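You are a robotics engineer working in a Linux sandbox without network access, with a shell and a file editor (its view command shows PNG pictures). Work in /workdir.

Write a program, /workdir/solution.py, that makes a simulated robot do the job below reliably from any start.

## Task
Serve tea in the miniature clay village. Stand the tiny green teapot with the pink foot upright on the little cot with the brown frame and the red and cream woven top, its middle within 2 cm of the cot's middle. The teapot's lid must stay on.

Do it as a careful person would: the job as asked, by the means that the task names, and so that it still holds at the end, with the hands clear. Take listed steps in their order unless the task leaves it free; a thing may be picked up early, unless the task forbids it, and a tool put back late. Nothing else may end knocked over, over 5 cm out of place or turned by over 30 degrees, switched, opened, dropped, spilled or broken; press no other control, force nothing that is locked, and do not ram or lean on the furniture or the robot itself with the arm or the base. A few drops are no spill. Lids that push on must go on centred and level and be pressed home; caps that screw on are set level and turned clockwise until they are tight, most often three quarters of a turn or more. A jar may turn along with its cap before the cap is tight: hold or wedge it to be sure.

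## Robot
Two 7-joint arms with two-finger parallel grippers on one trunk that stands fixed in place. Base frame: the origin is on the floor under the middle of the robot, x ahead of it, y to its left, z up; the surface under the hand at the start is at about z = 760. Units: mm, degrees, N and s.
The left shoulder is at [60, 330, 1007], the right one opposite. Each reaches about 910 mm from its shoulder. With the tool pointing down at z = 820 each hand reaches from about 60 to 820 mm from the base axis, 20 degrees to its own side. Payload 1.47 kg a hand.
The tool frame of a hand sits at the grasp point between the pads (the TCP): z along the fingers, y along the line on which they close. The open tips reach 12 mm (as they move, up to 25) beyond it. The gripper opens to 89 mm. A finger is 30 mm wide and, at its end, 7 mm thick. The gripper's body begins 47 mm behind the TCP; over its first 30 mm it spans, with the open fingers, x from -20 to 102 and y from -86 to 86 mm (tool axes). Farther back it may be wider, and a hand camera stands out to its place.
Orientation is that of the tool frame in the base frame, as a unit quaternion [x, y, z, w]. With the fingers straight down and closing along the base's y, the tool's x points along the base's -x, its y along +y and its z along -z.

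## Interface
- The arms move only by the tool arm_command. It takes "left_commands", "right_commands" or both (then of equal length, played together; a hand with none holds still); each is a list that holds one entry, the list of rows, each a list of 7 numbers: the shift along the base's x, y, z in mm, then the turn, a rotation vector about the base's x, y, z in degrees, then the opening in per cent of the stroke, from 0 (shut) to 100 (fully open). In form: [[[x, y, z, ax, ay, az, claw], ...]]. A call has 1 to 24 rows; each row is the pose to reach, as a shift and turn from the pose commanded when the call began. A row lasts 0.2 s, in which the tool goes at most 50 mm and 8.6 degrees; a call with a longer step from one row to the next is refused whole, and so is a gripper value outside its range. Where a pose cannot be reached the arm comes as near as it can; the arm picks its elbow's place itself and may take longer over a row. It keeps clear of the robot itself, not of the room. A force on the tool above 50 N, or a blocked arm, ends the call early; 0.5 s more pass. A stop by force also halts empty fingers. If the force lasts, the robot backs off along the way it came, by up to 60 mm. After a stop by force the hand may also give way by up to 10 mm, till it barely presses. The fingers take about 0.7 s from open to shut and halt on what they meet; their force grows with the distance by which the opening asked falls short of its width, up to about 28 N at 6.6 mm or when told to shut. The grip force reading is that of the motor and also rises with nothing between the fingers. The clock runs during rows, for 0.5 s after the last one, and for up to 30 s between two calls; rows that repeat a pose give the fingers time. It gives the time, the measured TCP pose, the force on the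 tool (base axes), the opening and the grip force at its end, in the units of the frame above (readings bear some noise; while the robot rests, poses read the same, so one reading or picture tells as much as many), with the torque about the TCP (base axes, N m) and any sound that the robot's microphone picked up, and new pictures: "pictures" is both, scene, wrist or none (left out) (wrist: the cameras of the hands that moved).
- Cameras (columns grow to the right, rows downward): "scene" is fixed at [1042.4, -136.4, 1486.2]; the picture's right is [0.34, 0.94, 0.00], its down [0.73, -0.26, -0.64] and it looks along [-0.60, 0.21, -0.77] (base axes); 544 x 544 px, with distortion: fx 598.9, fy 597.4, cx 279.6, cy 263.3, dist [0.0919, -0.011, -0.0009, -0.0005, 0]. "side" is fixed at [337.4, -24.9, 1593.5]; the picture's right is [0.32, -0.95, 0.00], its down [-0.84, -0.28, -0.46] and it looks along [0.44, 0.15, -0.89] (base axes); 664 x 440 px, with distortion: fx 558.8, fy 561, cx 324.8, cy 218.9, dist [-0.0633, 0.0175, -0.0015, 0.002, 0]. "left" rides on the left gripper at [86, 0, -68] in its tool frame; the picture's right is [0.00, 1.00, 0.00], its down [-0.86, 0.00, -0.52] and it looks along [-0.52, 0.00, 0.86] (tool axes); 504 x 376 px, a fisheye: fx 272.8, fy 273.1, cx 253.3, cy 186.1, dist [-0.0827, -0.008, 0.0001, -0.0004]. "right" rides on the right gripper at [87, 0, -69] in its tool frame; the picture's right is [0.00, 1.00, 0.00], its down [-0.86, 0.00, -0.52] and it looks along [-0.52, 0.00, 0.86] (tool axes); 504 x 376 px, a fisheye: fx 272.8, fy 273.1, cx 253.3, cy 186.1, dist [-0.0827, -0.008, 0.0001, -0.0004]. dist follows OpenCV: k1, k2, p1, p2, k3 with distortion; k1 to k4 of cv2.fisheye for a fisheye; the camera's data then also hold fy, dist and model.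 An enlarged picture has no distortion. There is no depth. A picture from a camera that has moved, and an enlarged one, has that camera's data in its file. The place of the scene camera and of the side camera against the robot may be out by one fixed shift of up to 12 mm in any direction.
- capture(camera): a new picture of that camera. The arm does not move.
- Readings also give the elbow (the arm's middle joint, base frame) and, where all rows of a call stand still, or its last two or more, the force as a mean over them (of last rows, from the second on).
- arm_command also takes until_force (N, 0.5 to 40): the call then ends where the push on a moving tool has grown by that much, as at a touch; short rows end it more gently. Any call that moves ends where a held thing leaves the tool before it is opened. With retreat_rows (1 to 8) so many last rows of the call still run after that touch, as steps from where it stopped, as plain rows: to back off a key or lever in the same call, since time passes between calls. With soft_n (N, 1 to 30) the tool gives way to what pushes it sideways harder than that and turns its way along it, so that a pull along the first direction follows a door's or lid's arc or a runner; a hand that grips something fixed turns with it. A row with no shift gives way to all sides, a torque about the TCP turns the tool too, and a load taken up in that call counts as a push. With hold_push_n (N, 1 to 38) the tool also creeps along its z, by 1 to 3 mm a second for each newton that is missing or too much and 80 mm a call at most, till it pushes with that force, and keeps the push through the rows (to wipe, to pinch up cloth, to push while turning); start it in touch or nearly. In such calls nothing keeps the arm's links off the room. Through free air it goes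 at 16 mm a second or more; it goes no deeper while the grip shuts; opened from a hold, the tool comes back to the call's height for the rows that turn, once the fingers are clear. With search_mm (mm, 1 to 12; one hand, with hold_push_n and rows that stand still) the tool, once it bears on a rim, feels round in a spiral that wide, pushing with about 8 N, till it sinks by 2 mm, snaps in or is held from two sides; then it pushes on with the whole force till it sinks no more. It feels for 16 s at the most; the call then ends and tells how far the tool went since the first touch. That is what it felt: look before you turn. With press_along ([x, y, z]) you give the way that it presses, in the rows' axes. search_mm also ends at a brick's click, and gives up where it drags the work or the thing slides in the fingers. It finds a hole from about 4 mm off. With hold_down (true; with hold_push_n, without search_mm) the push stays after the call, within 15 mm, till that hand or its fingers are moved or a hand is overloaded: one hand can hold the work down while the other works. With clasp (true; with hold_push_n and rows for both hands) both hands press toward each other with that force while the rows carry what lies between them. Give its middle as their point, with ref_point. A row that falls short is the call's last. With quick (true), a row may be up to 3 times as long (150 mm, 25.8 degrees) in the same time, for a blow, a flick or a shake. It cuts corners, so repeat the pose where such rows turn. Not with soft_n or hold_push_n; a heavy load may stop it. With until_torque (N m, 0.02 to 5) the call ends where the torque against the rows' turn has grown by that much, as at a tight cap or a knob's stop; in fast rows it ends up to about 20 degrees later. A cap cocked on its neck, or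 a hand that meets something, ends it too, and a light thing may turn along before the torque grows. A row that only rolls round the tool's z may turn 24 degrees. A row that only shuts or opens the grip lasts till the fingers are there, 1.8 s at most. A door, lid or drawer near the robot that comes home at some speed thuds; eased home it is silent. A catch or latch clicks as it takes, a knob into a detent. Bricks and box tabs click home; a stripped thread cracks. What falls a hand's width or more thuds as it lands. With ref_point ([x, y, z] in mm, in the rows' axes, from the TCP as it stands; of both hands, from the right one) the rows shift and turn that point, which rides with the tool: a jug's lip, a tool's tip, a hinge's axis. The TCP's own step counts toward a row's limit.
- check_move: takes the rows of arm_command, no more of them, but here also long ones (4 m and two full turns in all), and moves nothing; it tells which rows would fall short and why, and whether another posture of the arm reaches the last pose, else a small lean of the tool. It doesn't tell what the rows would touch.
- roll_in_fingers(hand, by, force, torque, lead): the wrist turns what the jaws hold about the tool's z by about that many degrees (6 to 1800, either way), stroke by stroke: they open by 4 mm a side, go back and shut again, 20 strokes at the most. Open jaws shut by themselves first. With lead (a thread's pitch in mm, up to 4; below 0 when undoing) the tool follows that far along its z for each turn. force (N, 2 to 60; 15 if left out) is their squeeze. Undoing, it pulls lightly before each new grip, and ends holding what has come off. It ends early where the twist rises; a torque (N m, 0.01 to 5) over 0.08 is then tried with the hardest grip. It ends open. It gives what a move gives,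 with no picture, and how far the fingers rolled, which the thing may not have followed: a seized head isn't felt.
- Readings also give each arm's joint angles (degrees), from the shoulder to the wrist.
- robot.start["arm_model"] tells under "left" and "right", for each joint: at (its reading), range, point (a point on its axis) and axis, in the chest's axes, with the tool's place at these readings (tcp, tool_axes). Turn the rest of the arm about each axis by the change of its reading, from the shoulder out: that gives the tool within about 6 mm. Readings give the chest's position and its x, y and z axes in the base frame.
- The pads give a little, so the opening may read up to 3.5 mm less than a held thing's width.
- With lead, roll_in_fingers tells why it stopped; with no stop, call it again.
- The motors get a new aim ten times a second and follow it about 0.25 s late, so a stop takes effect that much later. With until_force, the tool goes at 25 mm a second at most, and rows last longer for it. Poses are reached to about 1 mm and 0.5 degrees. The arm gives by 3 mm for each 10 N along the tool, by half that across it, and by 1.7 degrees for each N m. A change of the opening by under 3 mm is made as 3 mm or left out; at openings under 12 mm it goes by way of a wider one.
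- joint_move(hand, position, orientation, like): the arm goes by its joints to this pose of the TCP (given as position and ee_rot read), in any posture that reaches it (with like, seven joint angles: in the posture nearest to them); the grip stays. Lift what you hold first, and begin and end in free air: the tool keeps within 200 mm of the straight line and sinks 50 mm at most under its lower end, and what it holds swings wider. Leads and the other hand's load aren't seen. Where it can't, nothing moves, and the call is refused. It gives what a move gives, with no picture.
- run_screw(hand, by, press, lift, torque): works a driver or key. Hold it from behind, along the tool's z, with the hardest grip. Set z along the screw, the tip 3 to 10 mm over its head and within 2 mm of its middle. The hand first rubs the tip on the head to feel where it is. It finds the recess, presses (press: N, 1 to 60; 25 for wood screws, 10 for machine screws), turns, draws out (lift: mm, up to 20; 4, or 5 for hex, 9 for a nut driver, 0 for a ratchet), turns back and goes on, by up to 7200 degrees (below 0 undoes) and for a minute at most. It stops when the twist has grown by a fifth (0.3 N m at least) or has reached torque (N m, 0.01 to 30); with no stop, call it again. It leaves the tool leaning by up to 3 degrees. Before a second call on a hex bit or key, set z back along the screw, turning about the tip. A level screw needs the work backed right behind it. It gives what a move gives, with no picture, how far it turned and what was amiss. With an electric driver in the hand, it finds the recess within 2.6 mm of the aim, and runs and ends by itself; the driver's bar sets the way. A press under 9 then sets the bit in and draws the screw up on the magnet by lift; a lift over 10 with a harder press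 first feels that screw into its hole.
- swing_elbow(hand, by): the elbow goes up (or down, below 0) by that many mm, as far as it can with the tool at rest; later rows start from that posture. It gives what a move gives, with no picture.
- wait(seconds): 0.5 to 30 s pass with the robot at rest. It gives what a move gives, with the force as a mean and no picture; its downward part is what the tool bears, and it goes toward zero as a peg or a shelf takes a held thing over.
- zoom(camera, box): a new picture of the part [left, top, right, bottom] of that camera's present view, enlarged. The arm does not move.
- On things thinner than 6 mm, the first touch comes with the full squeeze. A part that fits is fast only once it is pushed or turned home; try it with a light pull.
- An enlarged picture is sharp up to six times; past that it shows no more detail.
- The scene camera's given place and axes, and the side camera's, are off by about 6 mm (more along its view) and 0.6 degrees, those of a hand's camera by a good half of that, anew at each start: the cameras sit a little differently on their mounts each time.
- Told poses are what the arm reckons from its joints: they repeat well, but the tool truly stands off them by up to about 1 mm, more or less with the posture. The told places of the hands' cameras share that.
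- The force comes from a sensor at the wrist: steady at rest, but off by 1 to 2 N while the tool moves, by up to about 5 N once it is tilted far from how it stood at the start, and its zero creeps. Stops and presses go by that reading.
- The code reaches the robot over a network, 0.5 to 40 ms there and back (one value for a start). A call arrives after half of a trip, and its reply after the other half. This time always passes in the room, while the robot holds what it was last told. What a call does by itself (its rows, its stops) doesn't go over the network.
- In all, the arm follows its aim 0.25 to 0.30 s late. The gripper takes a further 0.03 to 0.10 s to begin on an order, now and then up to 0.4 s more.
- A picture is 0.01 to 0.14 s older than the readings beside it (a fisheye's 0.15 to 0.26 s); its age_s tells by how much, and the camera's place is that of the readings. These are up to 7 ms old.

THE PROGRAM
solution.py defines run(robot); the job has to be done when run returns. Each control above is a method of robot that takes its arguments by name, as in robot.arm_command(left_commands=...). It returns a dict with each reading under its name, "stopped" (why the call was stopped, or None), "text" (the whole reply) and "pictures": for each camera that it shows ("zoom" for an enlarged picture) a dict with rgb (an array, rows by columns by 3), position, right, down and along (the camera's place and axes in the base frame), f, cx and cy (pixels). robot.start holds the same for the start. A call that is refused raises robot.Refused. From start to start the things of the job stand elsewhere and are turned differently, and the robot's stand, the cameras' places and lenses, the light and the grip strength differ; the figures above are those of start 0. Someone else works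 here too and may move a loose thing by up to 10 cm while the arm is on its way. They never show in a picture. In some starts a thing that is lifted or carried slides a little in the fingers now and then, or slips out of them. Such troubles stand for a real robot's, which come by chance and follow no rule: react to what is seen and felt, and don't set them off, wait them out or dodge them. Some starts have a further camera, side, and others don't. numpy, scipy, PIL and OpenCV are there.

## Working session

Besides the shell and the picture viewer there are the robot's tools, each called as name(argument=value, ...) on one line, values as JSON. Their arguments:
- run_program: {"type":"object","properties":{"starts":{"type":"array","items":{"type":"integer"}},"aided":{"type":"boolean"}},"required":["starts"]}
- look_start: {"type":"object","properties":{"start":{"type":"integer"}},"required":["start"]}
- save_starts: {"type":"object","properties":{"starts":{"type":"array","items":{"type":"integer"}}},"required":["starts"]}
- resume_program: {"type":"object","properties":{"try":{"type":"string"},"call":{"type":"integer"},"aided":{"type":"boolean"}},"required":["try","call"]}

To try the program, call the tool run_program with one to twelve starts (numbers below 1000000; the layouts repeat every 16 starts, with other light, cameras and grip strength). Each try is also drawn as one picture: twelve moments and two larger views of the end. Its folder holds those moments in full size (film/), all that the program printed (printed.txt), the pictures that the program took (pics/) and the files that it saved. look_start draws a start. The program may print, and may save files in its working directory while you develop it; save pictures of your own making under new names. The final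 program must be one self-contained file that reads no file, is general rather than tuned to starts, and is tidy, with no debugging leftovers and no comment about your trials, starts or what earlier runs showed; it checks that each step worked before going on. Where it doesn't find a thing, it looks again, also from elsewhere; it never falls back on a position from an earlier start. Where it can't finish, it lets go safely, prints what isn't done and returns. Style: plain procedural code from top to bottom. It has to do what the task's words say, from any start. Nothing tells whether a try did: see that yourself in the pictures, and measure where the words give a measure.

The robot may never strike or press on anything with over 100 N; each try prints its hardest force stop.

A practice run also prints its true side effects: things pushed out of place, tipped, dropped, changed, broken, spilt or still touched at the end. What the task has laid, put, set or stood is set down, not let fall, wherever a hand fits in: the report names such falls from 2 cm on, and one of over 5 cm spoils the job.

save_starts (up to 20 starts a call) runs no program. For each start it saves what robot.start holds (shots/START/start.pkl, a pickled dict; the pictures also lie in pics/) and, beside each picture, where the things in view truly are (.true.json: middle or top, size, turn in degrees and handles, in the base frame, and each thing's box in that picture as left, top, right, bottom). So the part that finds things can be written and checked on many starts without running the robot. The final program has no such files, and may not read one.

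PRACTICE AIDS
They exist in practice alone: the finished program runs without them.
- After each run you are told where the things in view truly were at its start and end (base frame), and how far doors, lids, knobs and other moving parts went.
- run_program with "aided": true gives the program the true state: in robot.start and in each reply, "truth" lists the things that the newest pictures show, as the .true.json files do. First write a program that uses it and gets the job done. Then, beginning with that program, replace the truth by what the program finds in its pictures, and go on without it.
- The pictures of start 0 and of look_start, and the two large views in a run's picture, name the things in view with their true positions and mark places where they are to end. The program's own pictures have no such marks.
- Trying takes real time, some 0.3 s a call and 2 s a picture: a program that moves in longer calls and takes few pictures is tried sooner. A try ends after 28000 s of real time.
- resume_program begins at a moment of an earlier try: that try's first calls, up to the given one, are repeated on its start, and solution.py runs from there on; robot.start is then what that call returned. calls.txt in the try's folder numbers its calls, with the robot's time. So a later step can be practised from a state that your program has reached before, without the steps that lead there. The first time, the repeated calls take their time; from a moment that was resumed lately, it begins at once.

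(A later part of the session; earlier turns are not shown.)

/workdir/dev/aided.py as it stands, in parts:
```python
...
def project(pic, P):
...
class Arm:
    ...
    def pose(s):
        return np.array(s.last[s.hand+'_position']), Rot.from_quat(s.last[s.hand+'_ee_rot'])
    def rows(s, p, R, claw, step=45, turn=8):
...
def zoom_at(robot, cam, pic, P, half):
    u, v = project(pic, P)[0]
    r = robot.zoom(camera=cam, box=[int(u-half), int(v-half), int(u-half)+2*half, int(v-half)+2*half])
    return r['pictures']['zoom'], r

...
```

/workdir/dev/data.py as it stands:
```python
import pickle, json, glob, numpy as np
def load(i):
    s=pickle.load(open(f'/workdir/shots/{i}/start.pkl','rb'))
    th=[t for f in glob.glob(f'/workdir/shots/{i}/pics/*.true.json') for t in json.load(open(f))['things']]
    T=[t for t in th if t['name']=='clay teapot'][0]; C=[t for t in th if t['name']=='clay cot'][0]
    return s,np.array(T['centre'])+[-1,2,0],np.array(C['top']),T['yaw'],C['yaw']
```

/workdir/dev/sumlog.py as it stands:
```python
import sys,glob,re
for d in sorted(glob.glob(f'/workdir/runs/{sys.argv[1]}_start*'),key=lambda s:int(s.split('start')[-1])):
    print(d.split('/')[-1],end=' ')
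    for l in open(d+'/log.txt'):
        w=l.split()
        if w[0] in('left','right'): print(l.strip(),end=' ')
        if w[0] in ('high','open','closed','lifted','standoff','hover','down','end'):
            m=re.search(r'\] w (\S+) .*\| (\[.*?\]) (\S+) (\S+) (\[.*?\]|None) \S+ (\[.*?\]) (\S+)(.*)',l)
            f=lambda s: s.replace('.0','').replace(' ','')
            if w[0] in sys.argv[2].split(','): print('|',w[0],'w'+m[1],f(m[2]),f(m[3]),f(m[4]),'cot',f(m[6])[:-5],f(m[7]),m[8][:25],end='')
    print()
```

run_program(starts=[1,2,3,4,5,6,7,8,9,11,12,13], aided=true)

```text
start 1: the program ran to its end; ended at 25 s after 41 calls; force stops 0; side effects: none; picture: runs/009_start1/film.png
truly, at the start (base frame, mm): clay teapot middle [804.0, -18.0, 771.0], turned -86.0 degrees; clay cot top [680.0, -107.0, 775.0], turned -90.0 degrees; clay charpai cot middle [680.0, -107.0, 770.0], turned -90.0 degrees; clay teacup with pressed-on saucer middle [762.0, -254.0, 769.0], turned -78.0 degrees; clay teacup with pressed-on saucer middle [765.0, -286.0, 769.0], turned -128.0 degrees; clay teacup with pressed-on saucer middle [762.0, -318.0, 770.0], turned -70.0 degrees; small wooden tray middle [765.0, -285.0, 764.0], turned -90.0 degrees; orange clay figurine middle [762.0, -133.0, 779.0], turned -90.0 degrees; clay plate middle [757.0, -418.0, 769.0], turned -90.0 degrees; clay ox middle [789.0, -127.0, 787.0], turned -90.0 degrees; clay plate middle [757.0, -452.0, 769.0], turned -90.0 degrees; clay cooking stove middle [793.0, -412.0, 774.0], turned -82.0 degrees; clay watermelon middle [834.0, -148.0, 804.0], turned -90.0 degrees; clay watermelon half middle [830.0, -136.0, 800.0], turned -90.0 degrees; clay watermelon half middle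 [833.0, -126.0, 800.0], turned -90.0 degrees
truly, at the end (base frame, mm): clay teapot middle [681.0, -109.0, 787.0], turned -87.0 degrees; clay cot top [680.0, -107.0, 775.0], turned -90.0 degrees; clay teapot lid middle [680.0, -107.0, 801.0], turned -87.0 degrees; clay charpai cot middle [680.0, -107.0, 770.0], turned -90.0 degrees; orange clay figurine middle [762.0, -133.0, 779.0], turned -90.0 degrees; clay ox middle [789.0, -127.0, 787.0], turned -90.0 degrees; clay watermelon half middle [833.0, -126.0, 800.0], turned -90.0 degrees; clay watermelon half middle [830.0, -136.0, 800.0], turned -90.0 degrees; clay watermelon middle [834.0, -148.0, 804.0], turned -90.0 degrees; clay strawberry middle [848.0, -129.0, 801.0], turned -90.0 degrees; clay fruit cart middle [846.0, -139.0, 780.0], turned -90.0 degrees; clay orange middle [859.0, -128.0, 803.0], turned -90.0 degrees; clay apple middle [855.0, -137.0, 802.0], turned -90.0 degrees; clay teacup with pressed-on saucer middle [762.0, -254.0, 769.0], turned -78.0 degrees; blue clay figurine middle [885.0, 34.0, 782.0], turned -90.0 degrees; clay balloon seller figurine middle [894.0, -138.0, 807.0], turned -90.0 degrees
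truly, parts that move: clay house door turns from 0 (shut) to 100 (open) degrees: 38 at the start, 38 to 38 on the way, 38 at the end

start 2: the program ran to its end; ended at 27 s after 41 calls; force stops 0; side effects: none; picture: runs/009_start2/film.png
truly, at the start (base frame, mm): clay teapot middle [804.0, -68.0, 771.0], turned -86.0 degrees; clay cot top [680.0, -90.0, 775.0], turned -90.0 degrees; clay charpai cot middle [680.0, -90.0, 770.0], turned -90.0 degrees; orange clay figurine middle [762.0, -183.0, 779.0], turned -90.0 degrees; white work tile middle [825.0, 260.0, 763.0], turned -90.0 degrees; pea of soft clay middle [842.0, 186.0, 772.0]; clay ox middle [789.0, -177.0, 787.0], turned -90.0 degrees; clay teacup with pressed-on saucer middle [762.0, -304.0, 769.0], turned -78.0 degrees; pea of soft clay middle [843.0, 251.0, 771.0]; pea of soft clay middle [829.0, 334.0, 772.0]; clay teacup with pressed-on saucer middle [765.0, -336.0, 769.0], turned -128.0 degrees
truly, at the end (base frame, mm): clay teapot middle [681.0, -93.0, 787.0], turned -90.0 degrees; clay cot top [680.0, -90.0, 775.0], turned -90.0 degrees; clay teapot lid middle [680.0, -90.0, 801.0], turned -90.0 degrees; clay charpai cot middle [680.0, -90.0, 770.0], turned -90.0 degrees; orange clay figurine middle [762.0, -183.0, 779.0], turned -90.0 degrees; clay ox middle [789.0, -177.0, 787.0], turned -90.0 degrees; clay watermelon half middle [833.0, -176.0, 800.0], turned -90.0 degrees; clay watermelon half middle [830.0, -186.0, 800.0], turned -90.0 degrees; blue clay figurine middle [885.0, -16.0, 782.0], turned -90.0 degrees; clay watermelon middle [834.0, -198.0, 804.0], turned -90.0 degrees; clay strawberry middle [848.0, -179.0, 801.0], turned -90.0 degrees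; clay doll middle [893.0, -33.0, 784.0], turned -90.0 degrees; clay fruit cart middle [846.0, -189.0, 780.0], turned -90.0 degrees; clay orange middle [859.0, -178.0, 803.0], turned -90.0 degrees; clay house door middle [900.0, -103.0, 773.0], turned to 38.0 degrees (shut 0.0, open 100.0); clay log house middle [904.0, -101.0, 797.0], turned -90.0 degrees
truly, parts that move: clay house door turns from 0 (shut) to 100 (open) degrees: 38 at the start, 38 to 38 on the way, 38 at the end

start 3: the program ran to its end; ended at 26 s after 41 calls; force stops 0; side effects: none; picture: runs/009_start3/film.png
truly, at the start (base frame, mm): clay teapot middle [804.0, 32.0, 771.0], turned -86.0 degrees; clay cot top [680.0, 24.0, 775.0], turned -90.0 degrees; clay charpai cot middle [680.0, 24.0, 770.0], turned -90.0 degrees; orange clay figurine middle [762.0, -83.0, 779.0], turned -90.0 degrees; clay teacup with pressed-on saucer middle [762.0, -204.0, 769.0], turned -78.0 degrees; clay teacup with pressed-on saucer middle [765.0, -236.0, 769.0], turned -128.0 degrees; small wooden tray middle [765.0, -235.0, 764.0], turned -90.0 degrees; clay teacup with pressed-on saucer middle [762.0, -268.0, 770.0], turned -70.0 degrees; pea of soft clay middle [842.0, 286.0, 772.0]; clay teapot lid middle [803.0, 34.0, 786.0], turned -86.0 degrees; clay ox middle [789.0, -77.0, 787.0], turned -90.0 degrees; white work tile middle [825.0, 360.0, 763.0], turned -90.0 degrees
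truly, at the end (base frame, mm): clay teapot middle [681.0, 22.0, 787.0], turned -87.0 degrees; clay cot top [680.0, 24.0, 775.0], turned -90.0 degrees; clay teapot lid middle [681.0, 24.0, 801.0], turned -87.0 degrees; clay charpai cot middle [680.0, 24.0, 770.0], turned -90.0 degrees; orange clay figurine middle [762.0, -83.0, 779.0], turned -90.0 degrees; clay ox middle [789.0, -77.0, 787.0], turned -90.0 degrees; clay watermelon half middle [833.0, -76.0, 800.0], turned -90.0 degrees; blue clay figurine middle [885.0, 84.0, 782.0], turned -90.0 degrees; clay watermelon half middle [830.0, -86.0, 800.0], turned -90.0 degrees; clay doll middle [894.0, 67.0, 784.0], turned -90.0 degrees; clay strawberry middle [848.0, -79.0, 801.0], turned -90.0 degrees; clay watermelon middle [834.0, -98.0, 804.0], turned -90.0 degrees; clay fruit cart middle [846.0, -89.0, 780.0], turned -90.0 degrees; clay orange middle [859.0, -78.0, 803.0], turned -90.0 degrees; clay apple middle [855.0, -87.0, 802.0], turned -90.0 degrees; clay house door middle [900.0, -3.0, 773.0], turned to 38.0 degrees (shut 0.0, open 100.0)
truly, parts that move: clay house door turns from 0 (shut) to 100 (open) degrees: 38 at the start, 38 to 38 on the way, 38 at the end

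start 4: the program ran to its end; ended at 24 s after 41 calls; force stops 0; side effects: none; picture: runs/009_start4/film.png
truly, at the start (base frame, mm): clay teapot middle [804.0, -18.0, 771.0], turned -86.0 degrees; clay cot top [680.0, -7.0, 775.0], turned -90.0 degrees; clay charpai cot middle [680.0, -7.0, 770.0], turned -90.0 degrees; orange clay figurine middle [762.0, -133.0, 779.0], turned -90.0 degrees; clay teacup with pressed-on saucer middle [762.0, -254.0, 769.0], turned -78.0 degrees; pea of soft clay middle [842.0, 236.0, 772.0]; white work tile middle [825.0, 310.0, 763.0], turned -90.0 degrees; clay teacup with pressed-on saucer middle [765.0, -286.0, 769.0], turned -128.0 degrees; small wooden tray middle [765.0, -285.0, 764.0], turned -90.0 degrees; clay teacup with pressed-on saucer middle [762.0, -318.0, 770.0], turned -70.0 degrees; clay teapot lid middle [803.0, -16.0, 786.0], turned -86.0 degrees; pea of soft clay middle [843.0, 301.0, 771.0]; clay ox middle [789.0, -127.0, 787.0], turned -90.0 degrees
truly, at the end (base frame, mm): clay teapot middle [680.0, -9.0, 787.0], turned -86.0 degrees; clay cot top [680.0, -7.0, 775.0], turned -90.0 degrees; clay teapot lid middle [681.0, -6.0, 801.0], turned -86.0 degrees; clay charpai cot middle [680.0, -7.0, 770.0], turned -90.0 degrees; orange clay figurine middle [762.0, -133.0, 779.0], turned -90.0 degrees; clay ox middle [789.0, -127.0, 787.0], turned -90.0 degrees; blue clay figurine middle [885.0, 34.0, 782.0], turned -90.0 degrees; clay doll middle [894.0, 17.0, 784.0], turned -90.0 degrees; clay watermelon half middle [833.0, -126.0, 800.0], turned -90.0 degrees; clay watermelon half middle [830.0, -136.0, 800.0], turned -90.0 degrees; clay strawberry middle [848.0, -129.0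, 801.0], turned -90.0 degrees; clay watermelon middle [834.0, -148.0, 804.0], turned -90.0 degrees; clay fruit cart middle [846.0, -139.0, 780.0], turned -90.0 degrees; clay orange middle [859.0, -128.0, 803.0], turned -90.0 degrees; pink clay figurine middle [912.0, 100.0, 783.0], turned -90.0 degrees; clay apple middle [855.0, -137.0, 802.0], turned -90.0 degrees
truly, parts that move: clay house door turns from 0 (shut) to 100 (open) degrees: 38 at the start, 38 to 38 on the way, 38 at the end

start 5: the program ran to its end; ended at 27 s after 41 calls; force stops 0; side effects: none; picture: runs/009_start5/film.png
truly, at the start (base frame, mm): clay teapot middle [804.0, -18.0, 771.0], turned -86.0 degrees; clay cot top [680.0, 20.0, 775.0], turned -90.0 degrees; clay charpai cot middle [680.0, 20.0, 770.0], turned -90.0 degrees; pea of soft clay middle [842.0, 236.0, 772.0]; white work tile middle [825.0, 310.0, 763.0], turned -90.0 degrees; clay teapot lid middle [803.0, -16.0, 786.0], turned -86.0 degrees; soft clay ball middle [874.0, 260.0, 779.0]; soft clay ball middle [890.0, 310.0, 778.0]; blue clay figurine middle [885.0, 34.0, 782.0], turned -90.0 degrees; pink clay figurine middle [912.0, 100.0, 783.0], turned -90.0 degrees; soft clay slab middle [875.0, 365.0, 771.0]; clay doll middle [894.0, 17.0, 784.0], turned -90.0 degrees; orange clay figurine middle [762.0, -133.0, 779.0], turned -90.0 degrees; acrylic roller middle [835.0, 450.0, 772.0], turned 0.0 degrees; clay ox middle [789.0, -127.0, 787.0], turned -90.0 degrees; clay rose middle [931.0, 67.0, 776.0], turned -90.0 degrees
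truly, at the end (base frame, mm): clay teapot middle [679.0, 20.0, 787.0], turned -85.0 degrees; clay cot top [680.0, 20.0, 775.0], turned -90.0 degrees; clay teapot lid middle [679.0, 23.0, 801.0], turned -85.0 degrees; clay charpai cot middle [680.0, 20.0, 770.0], turned -90.0 degrees; blue clay figurine middle [885.0, 34.0, 782.0], turned -90.0 degrees; orange clay figurine middle [762.0, -133.0, 779.0], turned -90.0 degrees; clay ox middle [789.0, -127.0, 787.0], turned -90.0 degrees; clay doll middle [894.0, 17.0, 784.0], turned -90.0 degrees; pea of soft clay middle [842.0, 236.0, 772.0]; pink clay figurine middle [912.0, 100.0, 783.0], turned -90.0 degrees; clay watermelon half middle [833.0, -126.0, 800.0], turned -90.0 degrees; clay watermelon half middle [830.0, -136.0, 800.0], turned -90.0 degrees; clay strawberry middle [848.0, -129.0, 801.0], turned -90.0 degrees; clay watermelon middle [834.0, -148.0, 804.0], turned -90.0 degrees; clay fruit cart middle [846.0, -139.0, 780.0], turned -90.0 degrees; clay orange middle [859.0, -128.0, 803.0], turned -90.0 degrees
truly, parts that move: clay house door turns from 0 (shut) to 100 (open) degrees: 38 at the start, 38 to 38 on the way, 38 at the end

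start 6: the program ran to its end; ended at 31 s after 41 calls; force stops 0; side effects: none; picture: runs/009_start6/film.png
truly, at the start (base frame, mm): clay teapot middle [804.0, 32.0, 771.0], turned -86.0 degrees; clay cot top [680.0, 294.0, 775.0], turned -90.0 degrees; orange clay figurine middle [762.0, -83.0, 779.0], turned -90.0 degrees; clay charpai cot middle [680.0, 294.0, 770.0], turned -90.0 degrees; clay ox middle [789.0, -77.0, 787.0], turned -90.0 degrees; clay teacup with pressed-on saucer middle [762.0, -204.0, 769.0], turned -78.0 degrees; clay teacup with pressed-on saucer middle [765.0, -236.0, 769.0], turned -128.0 degrees; small wooden tray middle [765.0, -235.0, 764.0], turned -90.0 degrees; clay teacup with pressed-on saucer middle [762.0, -268.0, 770.0], turned -70.0 degrees; clay watermelon half middle [830.0, -86.0, 800.0], turned -90.0 degrees; clay watermelon half middle [833.0, -76.0, 800.0], turned -90.0 degrees; clay watermelon middle [834.0, -98.0, 804.0], turned -90.0 degrees; clay teapot lid middle [803.0, 34.0, 786.0], turned -86.0 degrees; clay strawberry middle [848.0, -79.0, 801.0], turned -90.0 degrees; clay fruit cart middle [846.0, -89.0, 780.0], turned -90.0 degrees; clay apple middle [855.0, -87.0, 802.0], turned -90.0 degrees
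truly, at the end (base frame, mm): clay teapot middle [680.0, 293.0, 787.0], turned -102.0 degrees; clay cot top [680.0, 294.0, 775.0], turned -90.0 degrees; clay teapot lid middle [680.0, 296.0, 801.0], turned -97.0 degrees; clay charpai cot middle [680.0, 294.0, 770.0], turned -90.0 degrees; white work tile middle [825.0, 360.0, 763.0], turned -90.0 degrees; pea of soft clay middle [843.0, 351.0, 771.0]; pea of soft clay middle [829.0, 434.0, 772.0]; pea of soft clay middle [842.0, 286.0, 772.0]; soft clay ball middle [874.0, 310.0, 779.0]; soft clay slab middle [875.0, 415.0, 771.0]; soft clay ball middle [890.0, 360.0, 778.0]; acrylic roller middle [835.0, 500.0, 772.0], turned 0.0 degrees; large ball stylus middle [821.0, 552.0, 764.0], turned -2.0 degrees; small ball stylus middle [827.0, 579.0, 764.0], turned 0.0 degrees; sanding block middle [715.0, 660.0, 771.0], turned -78.0 degrees; pink clay figurine middle [912.0, 150.0, 783.0], turned -90.0 degrees
truly, parts that move: clay house door turns from 0 (shut) to 100 (open) degrees: 38 at the start, 38 to 38 on the way, 38 at the end

start 7: the program ran to its end; ended at 27 s after 41 calls; force stops 0; side effects: none; picture: runs/009_start7/film.png
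truly, at the start (base frame, mm): clay teapot middle [804.0, -18.0, 771.0], turned -86.0 degrees; clay cot top [492.0, 50.0, 775.0], turned -90.0 degrees; clay charpai cot middle [492.0, 50.0, 770.0], turned -90.0 degrees; orange clay figurine middle [762.0, -133.0, 779.0], turned -90.0 degrees
truly, at the end (base frame, mm): clay teapot middle [492.0, 49.0, 787.0], turned -86.0 degrees; clay cot top [492.0, 50.0, 775.0], turned -90.0 degrees; clay teapot lid middle [493.0, 51.0, 801.0], turned -86.0 degrees; clay charpai cot middle [492.0, 50.0, 770.0], turned -90.0 degrees; orange clay figurine middle [762.0, -133.0, 779.0], turned -90.0 degrees; clay ox middle [789.0, -127.0, 787.0], turned -90.0 degrees; pea of soft clay middle [842.0, 236.0, 772.0]; white work tile middle [825.0, 310.0, 763.0], turned -90.0 degrees; blue clay figurine middle [885.0, 34.0, 782.0], turned -90.0 degrees; clay watermelon half middle [833.0, -126.0, 800.0], turned -90.0 degrees; pea of soft clay middle [843.0, 301.0, 771.0]
truly, parts that move: clay house door turns from 0 (shut) to 100 (open) degrees: 38 at the start, 38 to 38 on the way, 38 at the end

start 8: the program ran to its end; ended at 28 s after 41 calls; force stops 0; side effects: none; picture: runs/009_start8/film.png
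truly, at the start (base frame, mm): clay teapot middle [804.0, 32.0, 771.0], turned -86.0 degrees; clay cot top [680.0, 284.0, 775.0], turned -90.0 degrees; orange clay figurine middle [762.0, -83.0, 779.0], turned -90.0 degrees; clay charpai cot middle [680.0, 284.0, 770.0], turned -90.0 degrees; clay ox middle [789.0, -77.0, 787.0], turned -90.0 degrees; clay teacup with pressed-on saucer middle [762.0, -204.0, 769.0], turned -78.0 degrees; clay teacup with pressed-on saucer middle [765.0, -236.0, 769.0], turned -128.0 degrees; small wooden tray middle [765.0, -235.0, 764.0], turned -90.0 degrees; clay watermelon half middle [830.0, -86.0, 800.0], turned -90.0 degrees; clay teacup with pressed-on saucer middle [762.0, -268.0, 770.0], turned -70.0 degrees; clay watermelon half middle [833.0, -76.0, 800.0], turned -90.0 degrees; clay teapot lid middle [803.0, 34.0, 786.0], turned -86.0 degrees; clay watermelon middle [834.0, -98.0, 804.0], turned -90.0 degrees; clay strawberry middle [848.0, -79.0, 801.0], turned -90.0 degrees; clay fruit cart middle [846.0, -89.0, 780.0], turned -90.0 degrees; clay apple middle [855.0, -87.0, 802.0], turned -90.0 degrees
truly, at the end (base frame, mm): clay teapot middle [681.0, 282.0, 787.0], turned -87.0 degrees; clay cot top [680.0, 284.0, 775.0], turned -90.0 degrees; clay teapot lid middle [680.0, 284.0, 801.0], turned -87.0 degrees; clay charpai cot middle [680.0, 284.0, 770.0], turned -90.0 degrees; white work tile middle [825.0, 360.0, 763.0], turned -90.0 degrees; pea of soft clay middle [843.0, 351.0, 771.0]; pea of soft clay middle [842.0, 286.0, 772.0]; pea of soft clay middle [829.0, 434.0, 772.0]; soft clay ball middle [874.0, 310.0, 779.0]; soft clay ball middle [890.0, 360.0, 778.0]; soft clay slab middle [875.0, 415.0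, 771.0]; acrylic roller middle [835.0, 500.0, 772.0], turned 0.0 degrees; large ball stylus middle [821.0, 552.0, 764.0], turned -2.0 degrees; small ball stylus middle [827.0, 579.0, 764.0], turned 0.0 degrees; pink clay figurine middle [912.0, 150.0, 783.0], turned -90.0 degrees; opened bar of soft clay middle [980.0, 375.0, 767.0]
truly, parts that move: clay house door turns from 0 (shut) to 100 (open) degrees: 38 at the start, 38 to 38 on the way, 38 at the end

start 9: the program ran to its end; ended at 24 s after 41 calls; force stops 0; side effects: none; picture: runs/009_start9/film.png
truly, at the start (base frame, mm): clay teapot middle [754.0, -18.0, 771.0], turned -86.0 degrees; clay cot top [630.0, -115.0, 775.0], turned -90.0 degrees; clay charpai cot middle [630.0, -115.0, 770.0], turned -90.0 degrees; orange clay figurine middle [712.0, -133.0, 779.0], turned -90.0 degrees; clay teacup with pressed-on saucer middle [712.0, -254.0, 769.0], turned -78.0 degrees; pea of soft clay middle [792.0, 236.0, 772.0]; clay teapot lid middle [753.0, -16.0, 786.0], turned -86.0 degrees; clay teacup with pressed-on saucer middle [715.0, -286.0, 769.0], turned -128.0 degrees; small wooden tray middle [715.0, -285.0, 764.0], turned -90.0 degrees; white work tile middle [775.0, 310.0, 763.0], turned -90.0 degrees; clay teacup with pressed-on saucer middle [712.0, -318.0, 770.0], turned -70.0 degrees; clay ox middle [739.0, -127.0, 787.0], turned -90.0 degrees
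truly, at the end (base frame, mm): clay teapot middle [631.0, -117.0, 787.0], turned -93.0 degrees; clay cot top [630.0, -115.0, 775.0], turned -90.0 degrees; clay teapot lid middle [631.0, -115.0, 801.0], turned -98.0 degrees; clay charpai cot middle [630.0, -115.0, 770.0], turned -90.0 degrees; orange clay figurine middle [712.0, -133.0, 779.0], turned -90.0 degrees; clay ox middle [739.0, -127.0, 787.0], turned -90.0 degrees; clay watermelon half middle [783.0, -126.0, 800.0], turned -90.0 degrees; clay watermelon half middle [780.0, -136.0, 800.0], turned -90.0 degrees; clay watermelon middle [784.0, -148.0, 804.0], turned -90.0 degrees; clay strawberry middle [798.0, -129.0, 801.0], turned -90.0 degrees; clay fruit cart middle [796.0, -139.0, 780.0], turned -90.0 degrees; clay apple middle [805.0, -137.0, 802.0], turned -90.0 degrees; clay orange middle [809.0, -128.0, 803.0], turned -90.0 degrees; clay teacup with pressed-on saucer middle [712.0, -254.0, 769.0], turned -78.0 degrees; clay balloon seller figurine middle [844.0, -138.0, 807.0], turned -90.0 degrees; blue clay figurine middle [835.0, 34.0, 782.0], turned -90.0 degrees
truly, parts that move: clay house door turns from 0 (shut) to 100 (open) degrees: 38 at the start, 38 to 38 on the way, 38 at the end

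start 11: the program ran to its end; ended at 27 s after 41 calls; force stops 0; side effects: none; picture: runs/009_start11/film.png
truly, at the start (base frame, mm): clay teapot middle [804.0, 32.0, 771.0], turned -86.0 degrees; clay cot top [572.0, 100.0, 775.0], turned -90.0 degrees; clay charpai cot middle [572.0, 100.0, 770.0], turned -90.0 degrees; clay teapot lid middle [803.0, 34.0, 786.0], turned -86.0 degrees; white work tile middle [825.0, 360.0, 763.0], turned -90.0 degrees; orange clay figurine middle [762.0, -83.0, 779.0], turned -90.0 degrees
truly, at the end (base frame, mm): clay teapot middle [571.0, 99.0, 787.0], turned -86.0 degrees; clay cot top [572.0, 100.0, 775.0], turned -90.0 degrees; clay teapot lid middle [571.0, 101.0, 801.0], turned -86.0 degrees; clay charpai cot middle [572.0, 100.0, 770.0], turned -90.0 degrees; orange clay figurine middle [762.0, -83.0, 779.0], turned -90.0 degrees; pea of soft clay middle [842.0, 286.0, 772.0]; clay ox middle [789.0, -77.0, 787.0], turned -90.0 degrees; blue clay figurine middle [885.0, 84.0, 782.0], turned -90.0 degrees; clay doll middle [894.0, 67.0, 784.0], turned -90.0 degrees; white work tile middle [825.0, 360.0, 763.0], turned -90.0 degrees; clay watermelon half middle [833.0, -76.0, 800.0], turned -90.0 degrees; pea of soft clay middle [843.0, 351.0, 771.0]; pink clay figurine middle [912.0, 150.0, 783.0], turned -90.0 degrees; clay watermelon half middle [830.0, -86.0, 800.0], turned -90.0 degrees; soft clay ball middle [874.0, 310.0, 779.0]; clay strawberry middle [848.0, -79.0, 801.0], turned -90.0 degrees
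truly, parts that move: clay house door turns from 0 (shut) to 100 (open) degrees: 38 at the start, 38 to 38 on the way, 38 at the end

start 12: the program ran to its end; ended at 28 s after 41 calls; force stops 0; side effects: none; picture: runs/009_start12/film.png
truly, at the start (base frame, mm): clay teapot middle [754.0, -68.0, 771.0], turned -86.0 degrees; clay cot top [630.0, 82.0, 775.0], turned -90.0 degrees; clay charpai cot middle [630.0, 82.0, 770.0], turned -90.0 degrees; white work tile middle [775.0, 260.0, 763.0], turned -90.0 degrees; pea of soft clay middle [792.0, 186.0, 772.0]; pea of soft clay middle [779.0, 334.0, 772.0]; soft clay ball middle [824.0, 211.0, 779.0]; orange clay figurine middle [712.0, -183.0, 779.0], turned -90.0 degrees; soft clay ball middle [840.0, 260.0, 778.0]; acrylic roller middle [785.0, 400.0, 772.0], turned 0.0 degrees; soft clay slab middle [825.0, 315.0, 771.0]; clay ox middle [739.0, -177.0, 787.0], turned -90.0 degrees; clay teacup with pressed-on saucer middle [712.0, -304.0, 769.0], turned -78.0 degrees; clay teapot lid middle [753.0, -66.0, 786.0], turned -86.0 degrees; large ball stylus middle [771.0, 452.0, 764.0], turned -2.0 degrees; clay teacup with pressed-on saucer middle [715.0, -336.0, 769.0], turned -128.0 degrees
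truly, at the end (base frame, mm): clay teapot middle [631.0, 80.0, 787.0], turned -86.0 degrees; clay cot top [630.0, 82.0, 775.0], turned -90.0 degrees; clay teapot lid middle [630.0, 82.0, 801.0], turned -86.0 degrees; clay charpai cot middle [630.0, 82.0, 770.0], turned -90.0 degrees; pea of soft clay middle [792.0, 186.0, 772.0]; white work tile middle [775.0, 260.0, 763.0], turned -90.0 degrees; pea of soft clay middle [793.0, 251.0, 771.0]; soft clay ball middle [824.0, 211.0, 779.0]; soft clay ball middle [840.0, 260.0, 778.0]; pea of soft clay middle [779.0, 334.0, 772.0]; pink clay figurine middle [862.0, 50.0, 783.0], turned -90.0 degrees; blue clay figurine middle [835.0, -16.0, 782.0], turned -90.0 degrees; soft clay slab middle [825.0, 315.0, 771.0]; clay doll middle [843.0, -33.0, 784.0], turned -90.0 degrees; clay rose middle [881.0, 17.0, 776.0], turned -90.0 degrees; yellow clay bench middle [893.0, 9.0, 783.0], turned -90.0 degrees
truly, parts that move: clay house door turns from 0 (shut) to 100 (open) degrees: 38 at the start, 38 to 38 on the way, 38 at the end

start 13: the program ran to its end; ended at 25 s after 41 calls; force stops 0; side effects: none; picture: runs/009_start13/film.png
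truly, at the start (base frame, mm): clay teapot middle [804.0, -68.0, 771.0], turned -86.0 degrees; clay cot top [564.0, 0.0, 775.0], turned -90.0 degrees; clay charpai cot middle [564.0, 0.0, 770.0], turned -90.0 degrees; clay teacup with pressed-on saucer middle [762.0, -304.0, 769.0], turned -78.0 degrees; clay teacup with pressed-on saucer middle [765.0, -336.0, 769.0], turned -128.0 degrees; orange clay figurine middle [762.0, -183.0, 779.0], turned -90.0 degrees; clay teacup with pressed-on saucer middle [762.0, -368.0, 770.0], turned -70.0 degrees; small wooden tray middle [765.0, -335.0, 764.0], turned -90.0 degrees; clay ox middle [789.0, -177.0, 787.0], turned -90.0 degrees; clay plate middle [757.0, -468.0, 769.0], turned -90.0 degrees; clay watermelon middle [834.0, -198.0, 804.0], turned -90.0 degrees; clay plate middle [757.0, -502.0, 769.0], turned -90.0 degrees; clay cooking stove middle [793.0, -462.0, 774.0], turned -82.0 degrees; clay fruit cart middle [846.0, -189.0, 780.0], turned -90.0 degrees; clay teapot lid middle [803.0, -66.0, 786.0], turned -86.0 degrees; clay griddle middle [797.0, -510.0, 770.0], turned -110.0 degrees
truly, at the end (base frame, mm): clay teapot middle [564.0, -1.0, 787.0], turned -92.0 degrees; clay cot top [564.0, 0.0, 775.0], turned -90.0 degrees; clay teapot lid middle [564.0, 1.0, 801.0], turned -92.0 degrees; clay charpai cot middle [564.0, 0.0, 770.0], turned -90.0 degrees; orange clay figurine middle [762.0, -183.0, 779.0], turned -90.0 degrees; pea of soft clay middle [842.0, 186.0, 772.0]; clay ox middle [789.0, -177.0, 787.0], turned -90.0 degrees; blue clay figurine middle [885.0, -16.0, 782.0], turned -90.0 degrees; white work tile middle [825.0, 260.0, 763.0], turned -90.0 degrees; clay doll middle [893.0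, -33.0, 784.0], turned -90.0 degrees; pea of soft clay middle [843.0, 251.0, 771.0]; clay watermelon half middle [833.0, -176.0, 800.0], turned -90.0 degrees; soft clay ball middle [874.0, 210.0, 779.0]; pink clay figurine middle [912.0, 50.0, 783.0], turned -90.0 degrees; clay watermelon middle [834.0, -198.0, 804.0], turned -90.0 degrees; clay strawberry middle [848.0, -179.0, 801.0], turned -90.0 degrees
truly, parts that move: clay house door turns from 0 (shut) to 100 (open) degrees: 38 at the start, 38 to 38 on the way, 38 at the end
```

```bash
cd /workdir; python3 dev/sumlog.py 009 lifted,hover
```

```text
009_start1 left -68.0 | lifted w18.2 [804,-18,797] -87 1 cot [680,-107 -90  | hover w18.2 [680,-109,796] -87 0 cot [680,-107 -90  
009_start2 left -64.0 | lifted w17.9 [804,-68,796] -86 0 cot [680,-90 -90  | hover w17.9 [680,-92,797] -90 0 cot [680,-90 -90  
009_start3 left -68.0 | lifted w17.9 [803,32,797] -87 0 cot [680,24 -90  | hover w17.9 [681,22,797] -87 0 cot [680,24 -90  
009_start4 left -68.0 | lifted w17.9 [802,-18,798] -86 0 cot [680,-7 -90  | hover w17.9 [680,-9,798] -86 0 cot [680,-7 -90  
009_start5 left -68.0 | lifted w18.0 [799,-17,796] -85 0 cot [680,20 -90  | hover w18.0 [679,20,797] -85 0 cot [680,20 -90  
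009_start6 left -68.0 | lifted w18.0 [806,32,797] -86 0 cot [680,294 -90  | hover w16.8 [680,293,796] -102 3 cot [680,294 -90  
009_start7 left -68.0 | lifted w17.9 [801,-19,797] -85 1 cot [492,50 -90  | hover w17.9 [493,49,797] -85 0 cot [492,50 -90  
009_start8 left -68.0 | lifted w18.0 [804,33,797] -87 0 cot [680,284 -90  | hover w18.0 [681,282,796] -87 0 cot [680,284 -90  
009_start9 left -68.0 | lifted w17.5 [756,-16,796] -93 1 cot [630,-115 -90  | hover w17.5 [631,-117,795] -93 1 cot [630,-115 -90  
009_start11 left -68.0 | lifted w18.0 [800,32,797] -86 0 cot [572,100 -90  | hover w18.0 [571,98,796] -86 0 cot [572,100 -90  
009_start12 left -68.0 | lifted w18.0 [754,-67,797] -86 0 cot [630,82 -90  | hover w18.0 [630,81,796] -86 1 cot [630,82 -90  
009_start13 left -64.0 | lifted w18.2 [804,-67,795] -87 1 cot [564,0 -90  | hover w18.2 [565,-3,796] -92 1 cot [564,0 -90  
```

```bash
cd /workdir; cat > dev/m1.py <<'EOF'
import sys,glob; sys.path.insert(0,'dev')
from data import *; from lib import *
def plane(pic,O,U,V,us,vs):
    G=O+us[None,:,None]*U+vs[:,None,None]*V
    uv=project(pic,G.reshape(-1,3)).reshape(len(vs),len(us),2).astype(np.float32)
    return cv2.remap(pic['rgb'],uv[...,0],uv[...,1],cv2.INTER_LINEAR)
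T=[]
for i,h in [(3,'right'),(10,'right'),(48,'right'),(85,'right')]:
    s=load(i)[0]; p=np.array(s[h+'_position']); R=Rot.from_quat(s[h+'_ee_rot']).as_matrix()
    us=np.arange(-120,120,.6); vs=np.arange(-220,40,.6)
    im=plane(s['pictures']['scene'],p,R[:,0],R[:,2],us,vs)[:,:,::-1].copy()
    for u in range(-100,101,20): cv2.line(im,(int((u+120)/.6),0),(int((u+120)/.6),len(vs)),(0,0,255) if u==0 else (255,200,0),1)
    for v in range(-200,40,20): cv2.line(im,(0,int((v+220)/.6)),(12,int((v+220)/.6)),(255,200,0),1); cv2.putText(im,str(v),(12,int((v+220)/.6)),0,.35,(0,0,255))
    T.append(im)
F=[]
for d in ['008_start0','008_start10','009_start3','009_start5']:
    o=pickle.load(open(f'runs/{d}/views.pkl','rb'))['pre']; p,q,w=o['pose']; R=Rot.from_quat(q).as_matrix()
    us=np.arange(-40,40,.2); vs=np.arange(40,-10,-.2)
    im=plane(o['full'],np.array(p)+15*R[:,0],-R[:,1],R[:,2],us,vs)[:,:,::-1].copy()
    cv2.line(im,(0,80),(400,80),(0,0,255),1)
    for u in (-w/2-7,-w/2,w/2,w/2+7): cv2.line(im,(int((u+40)*5),0),(int((u+40)*5),250),(0,0,255),1)
    F.append(im)
cv2.imwrite('pics/v.png',np.vstack([np.hstack(T),np.hstack(F)]))
EOF
python3 dev/m1.py
```

```text
(no output)
```

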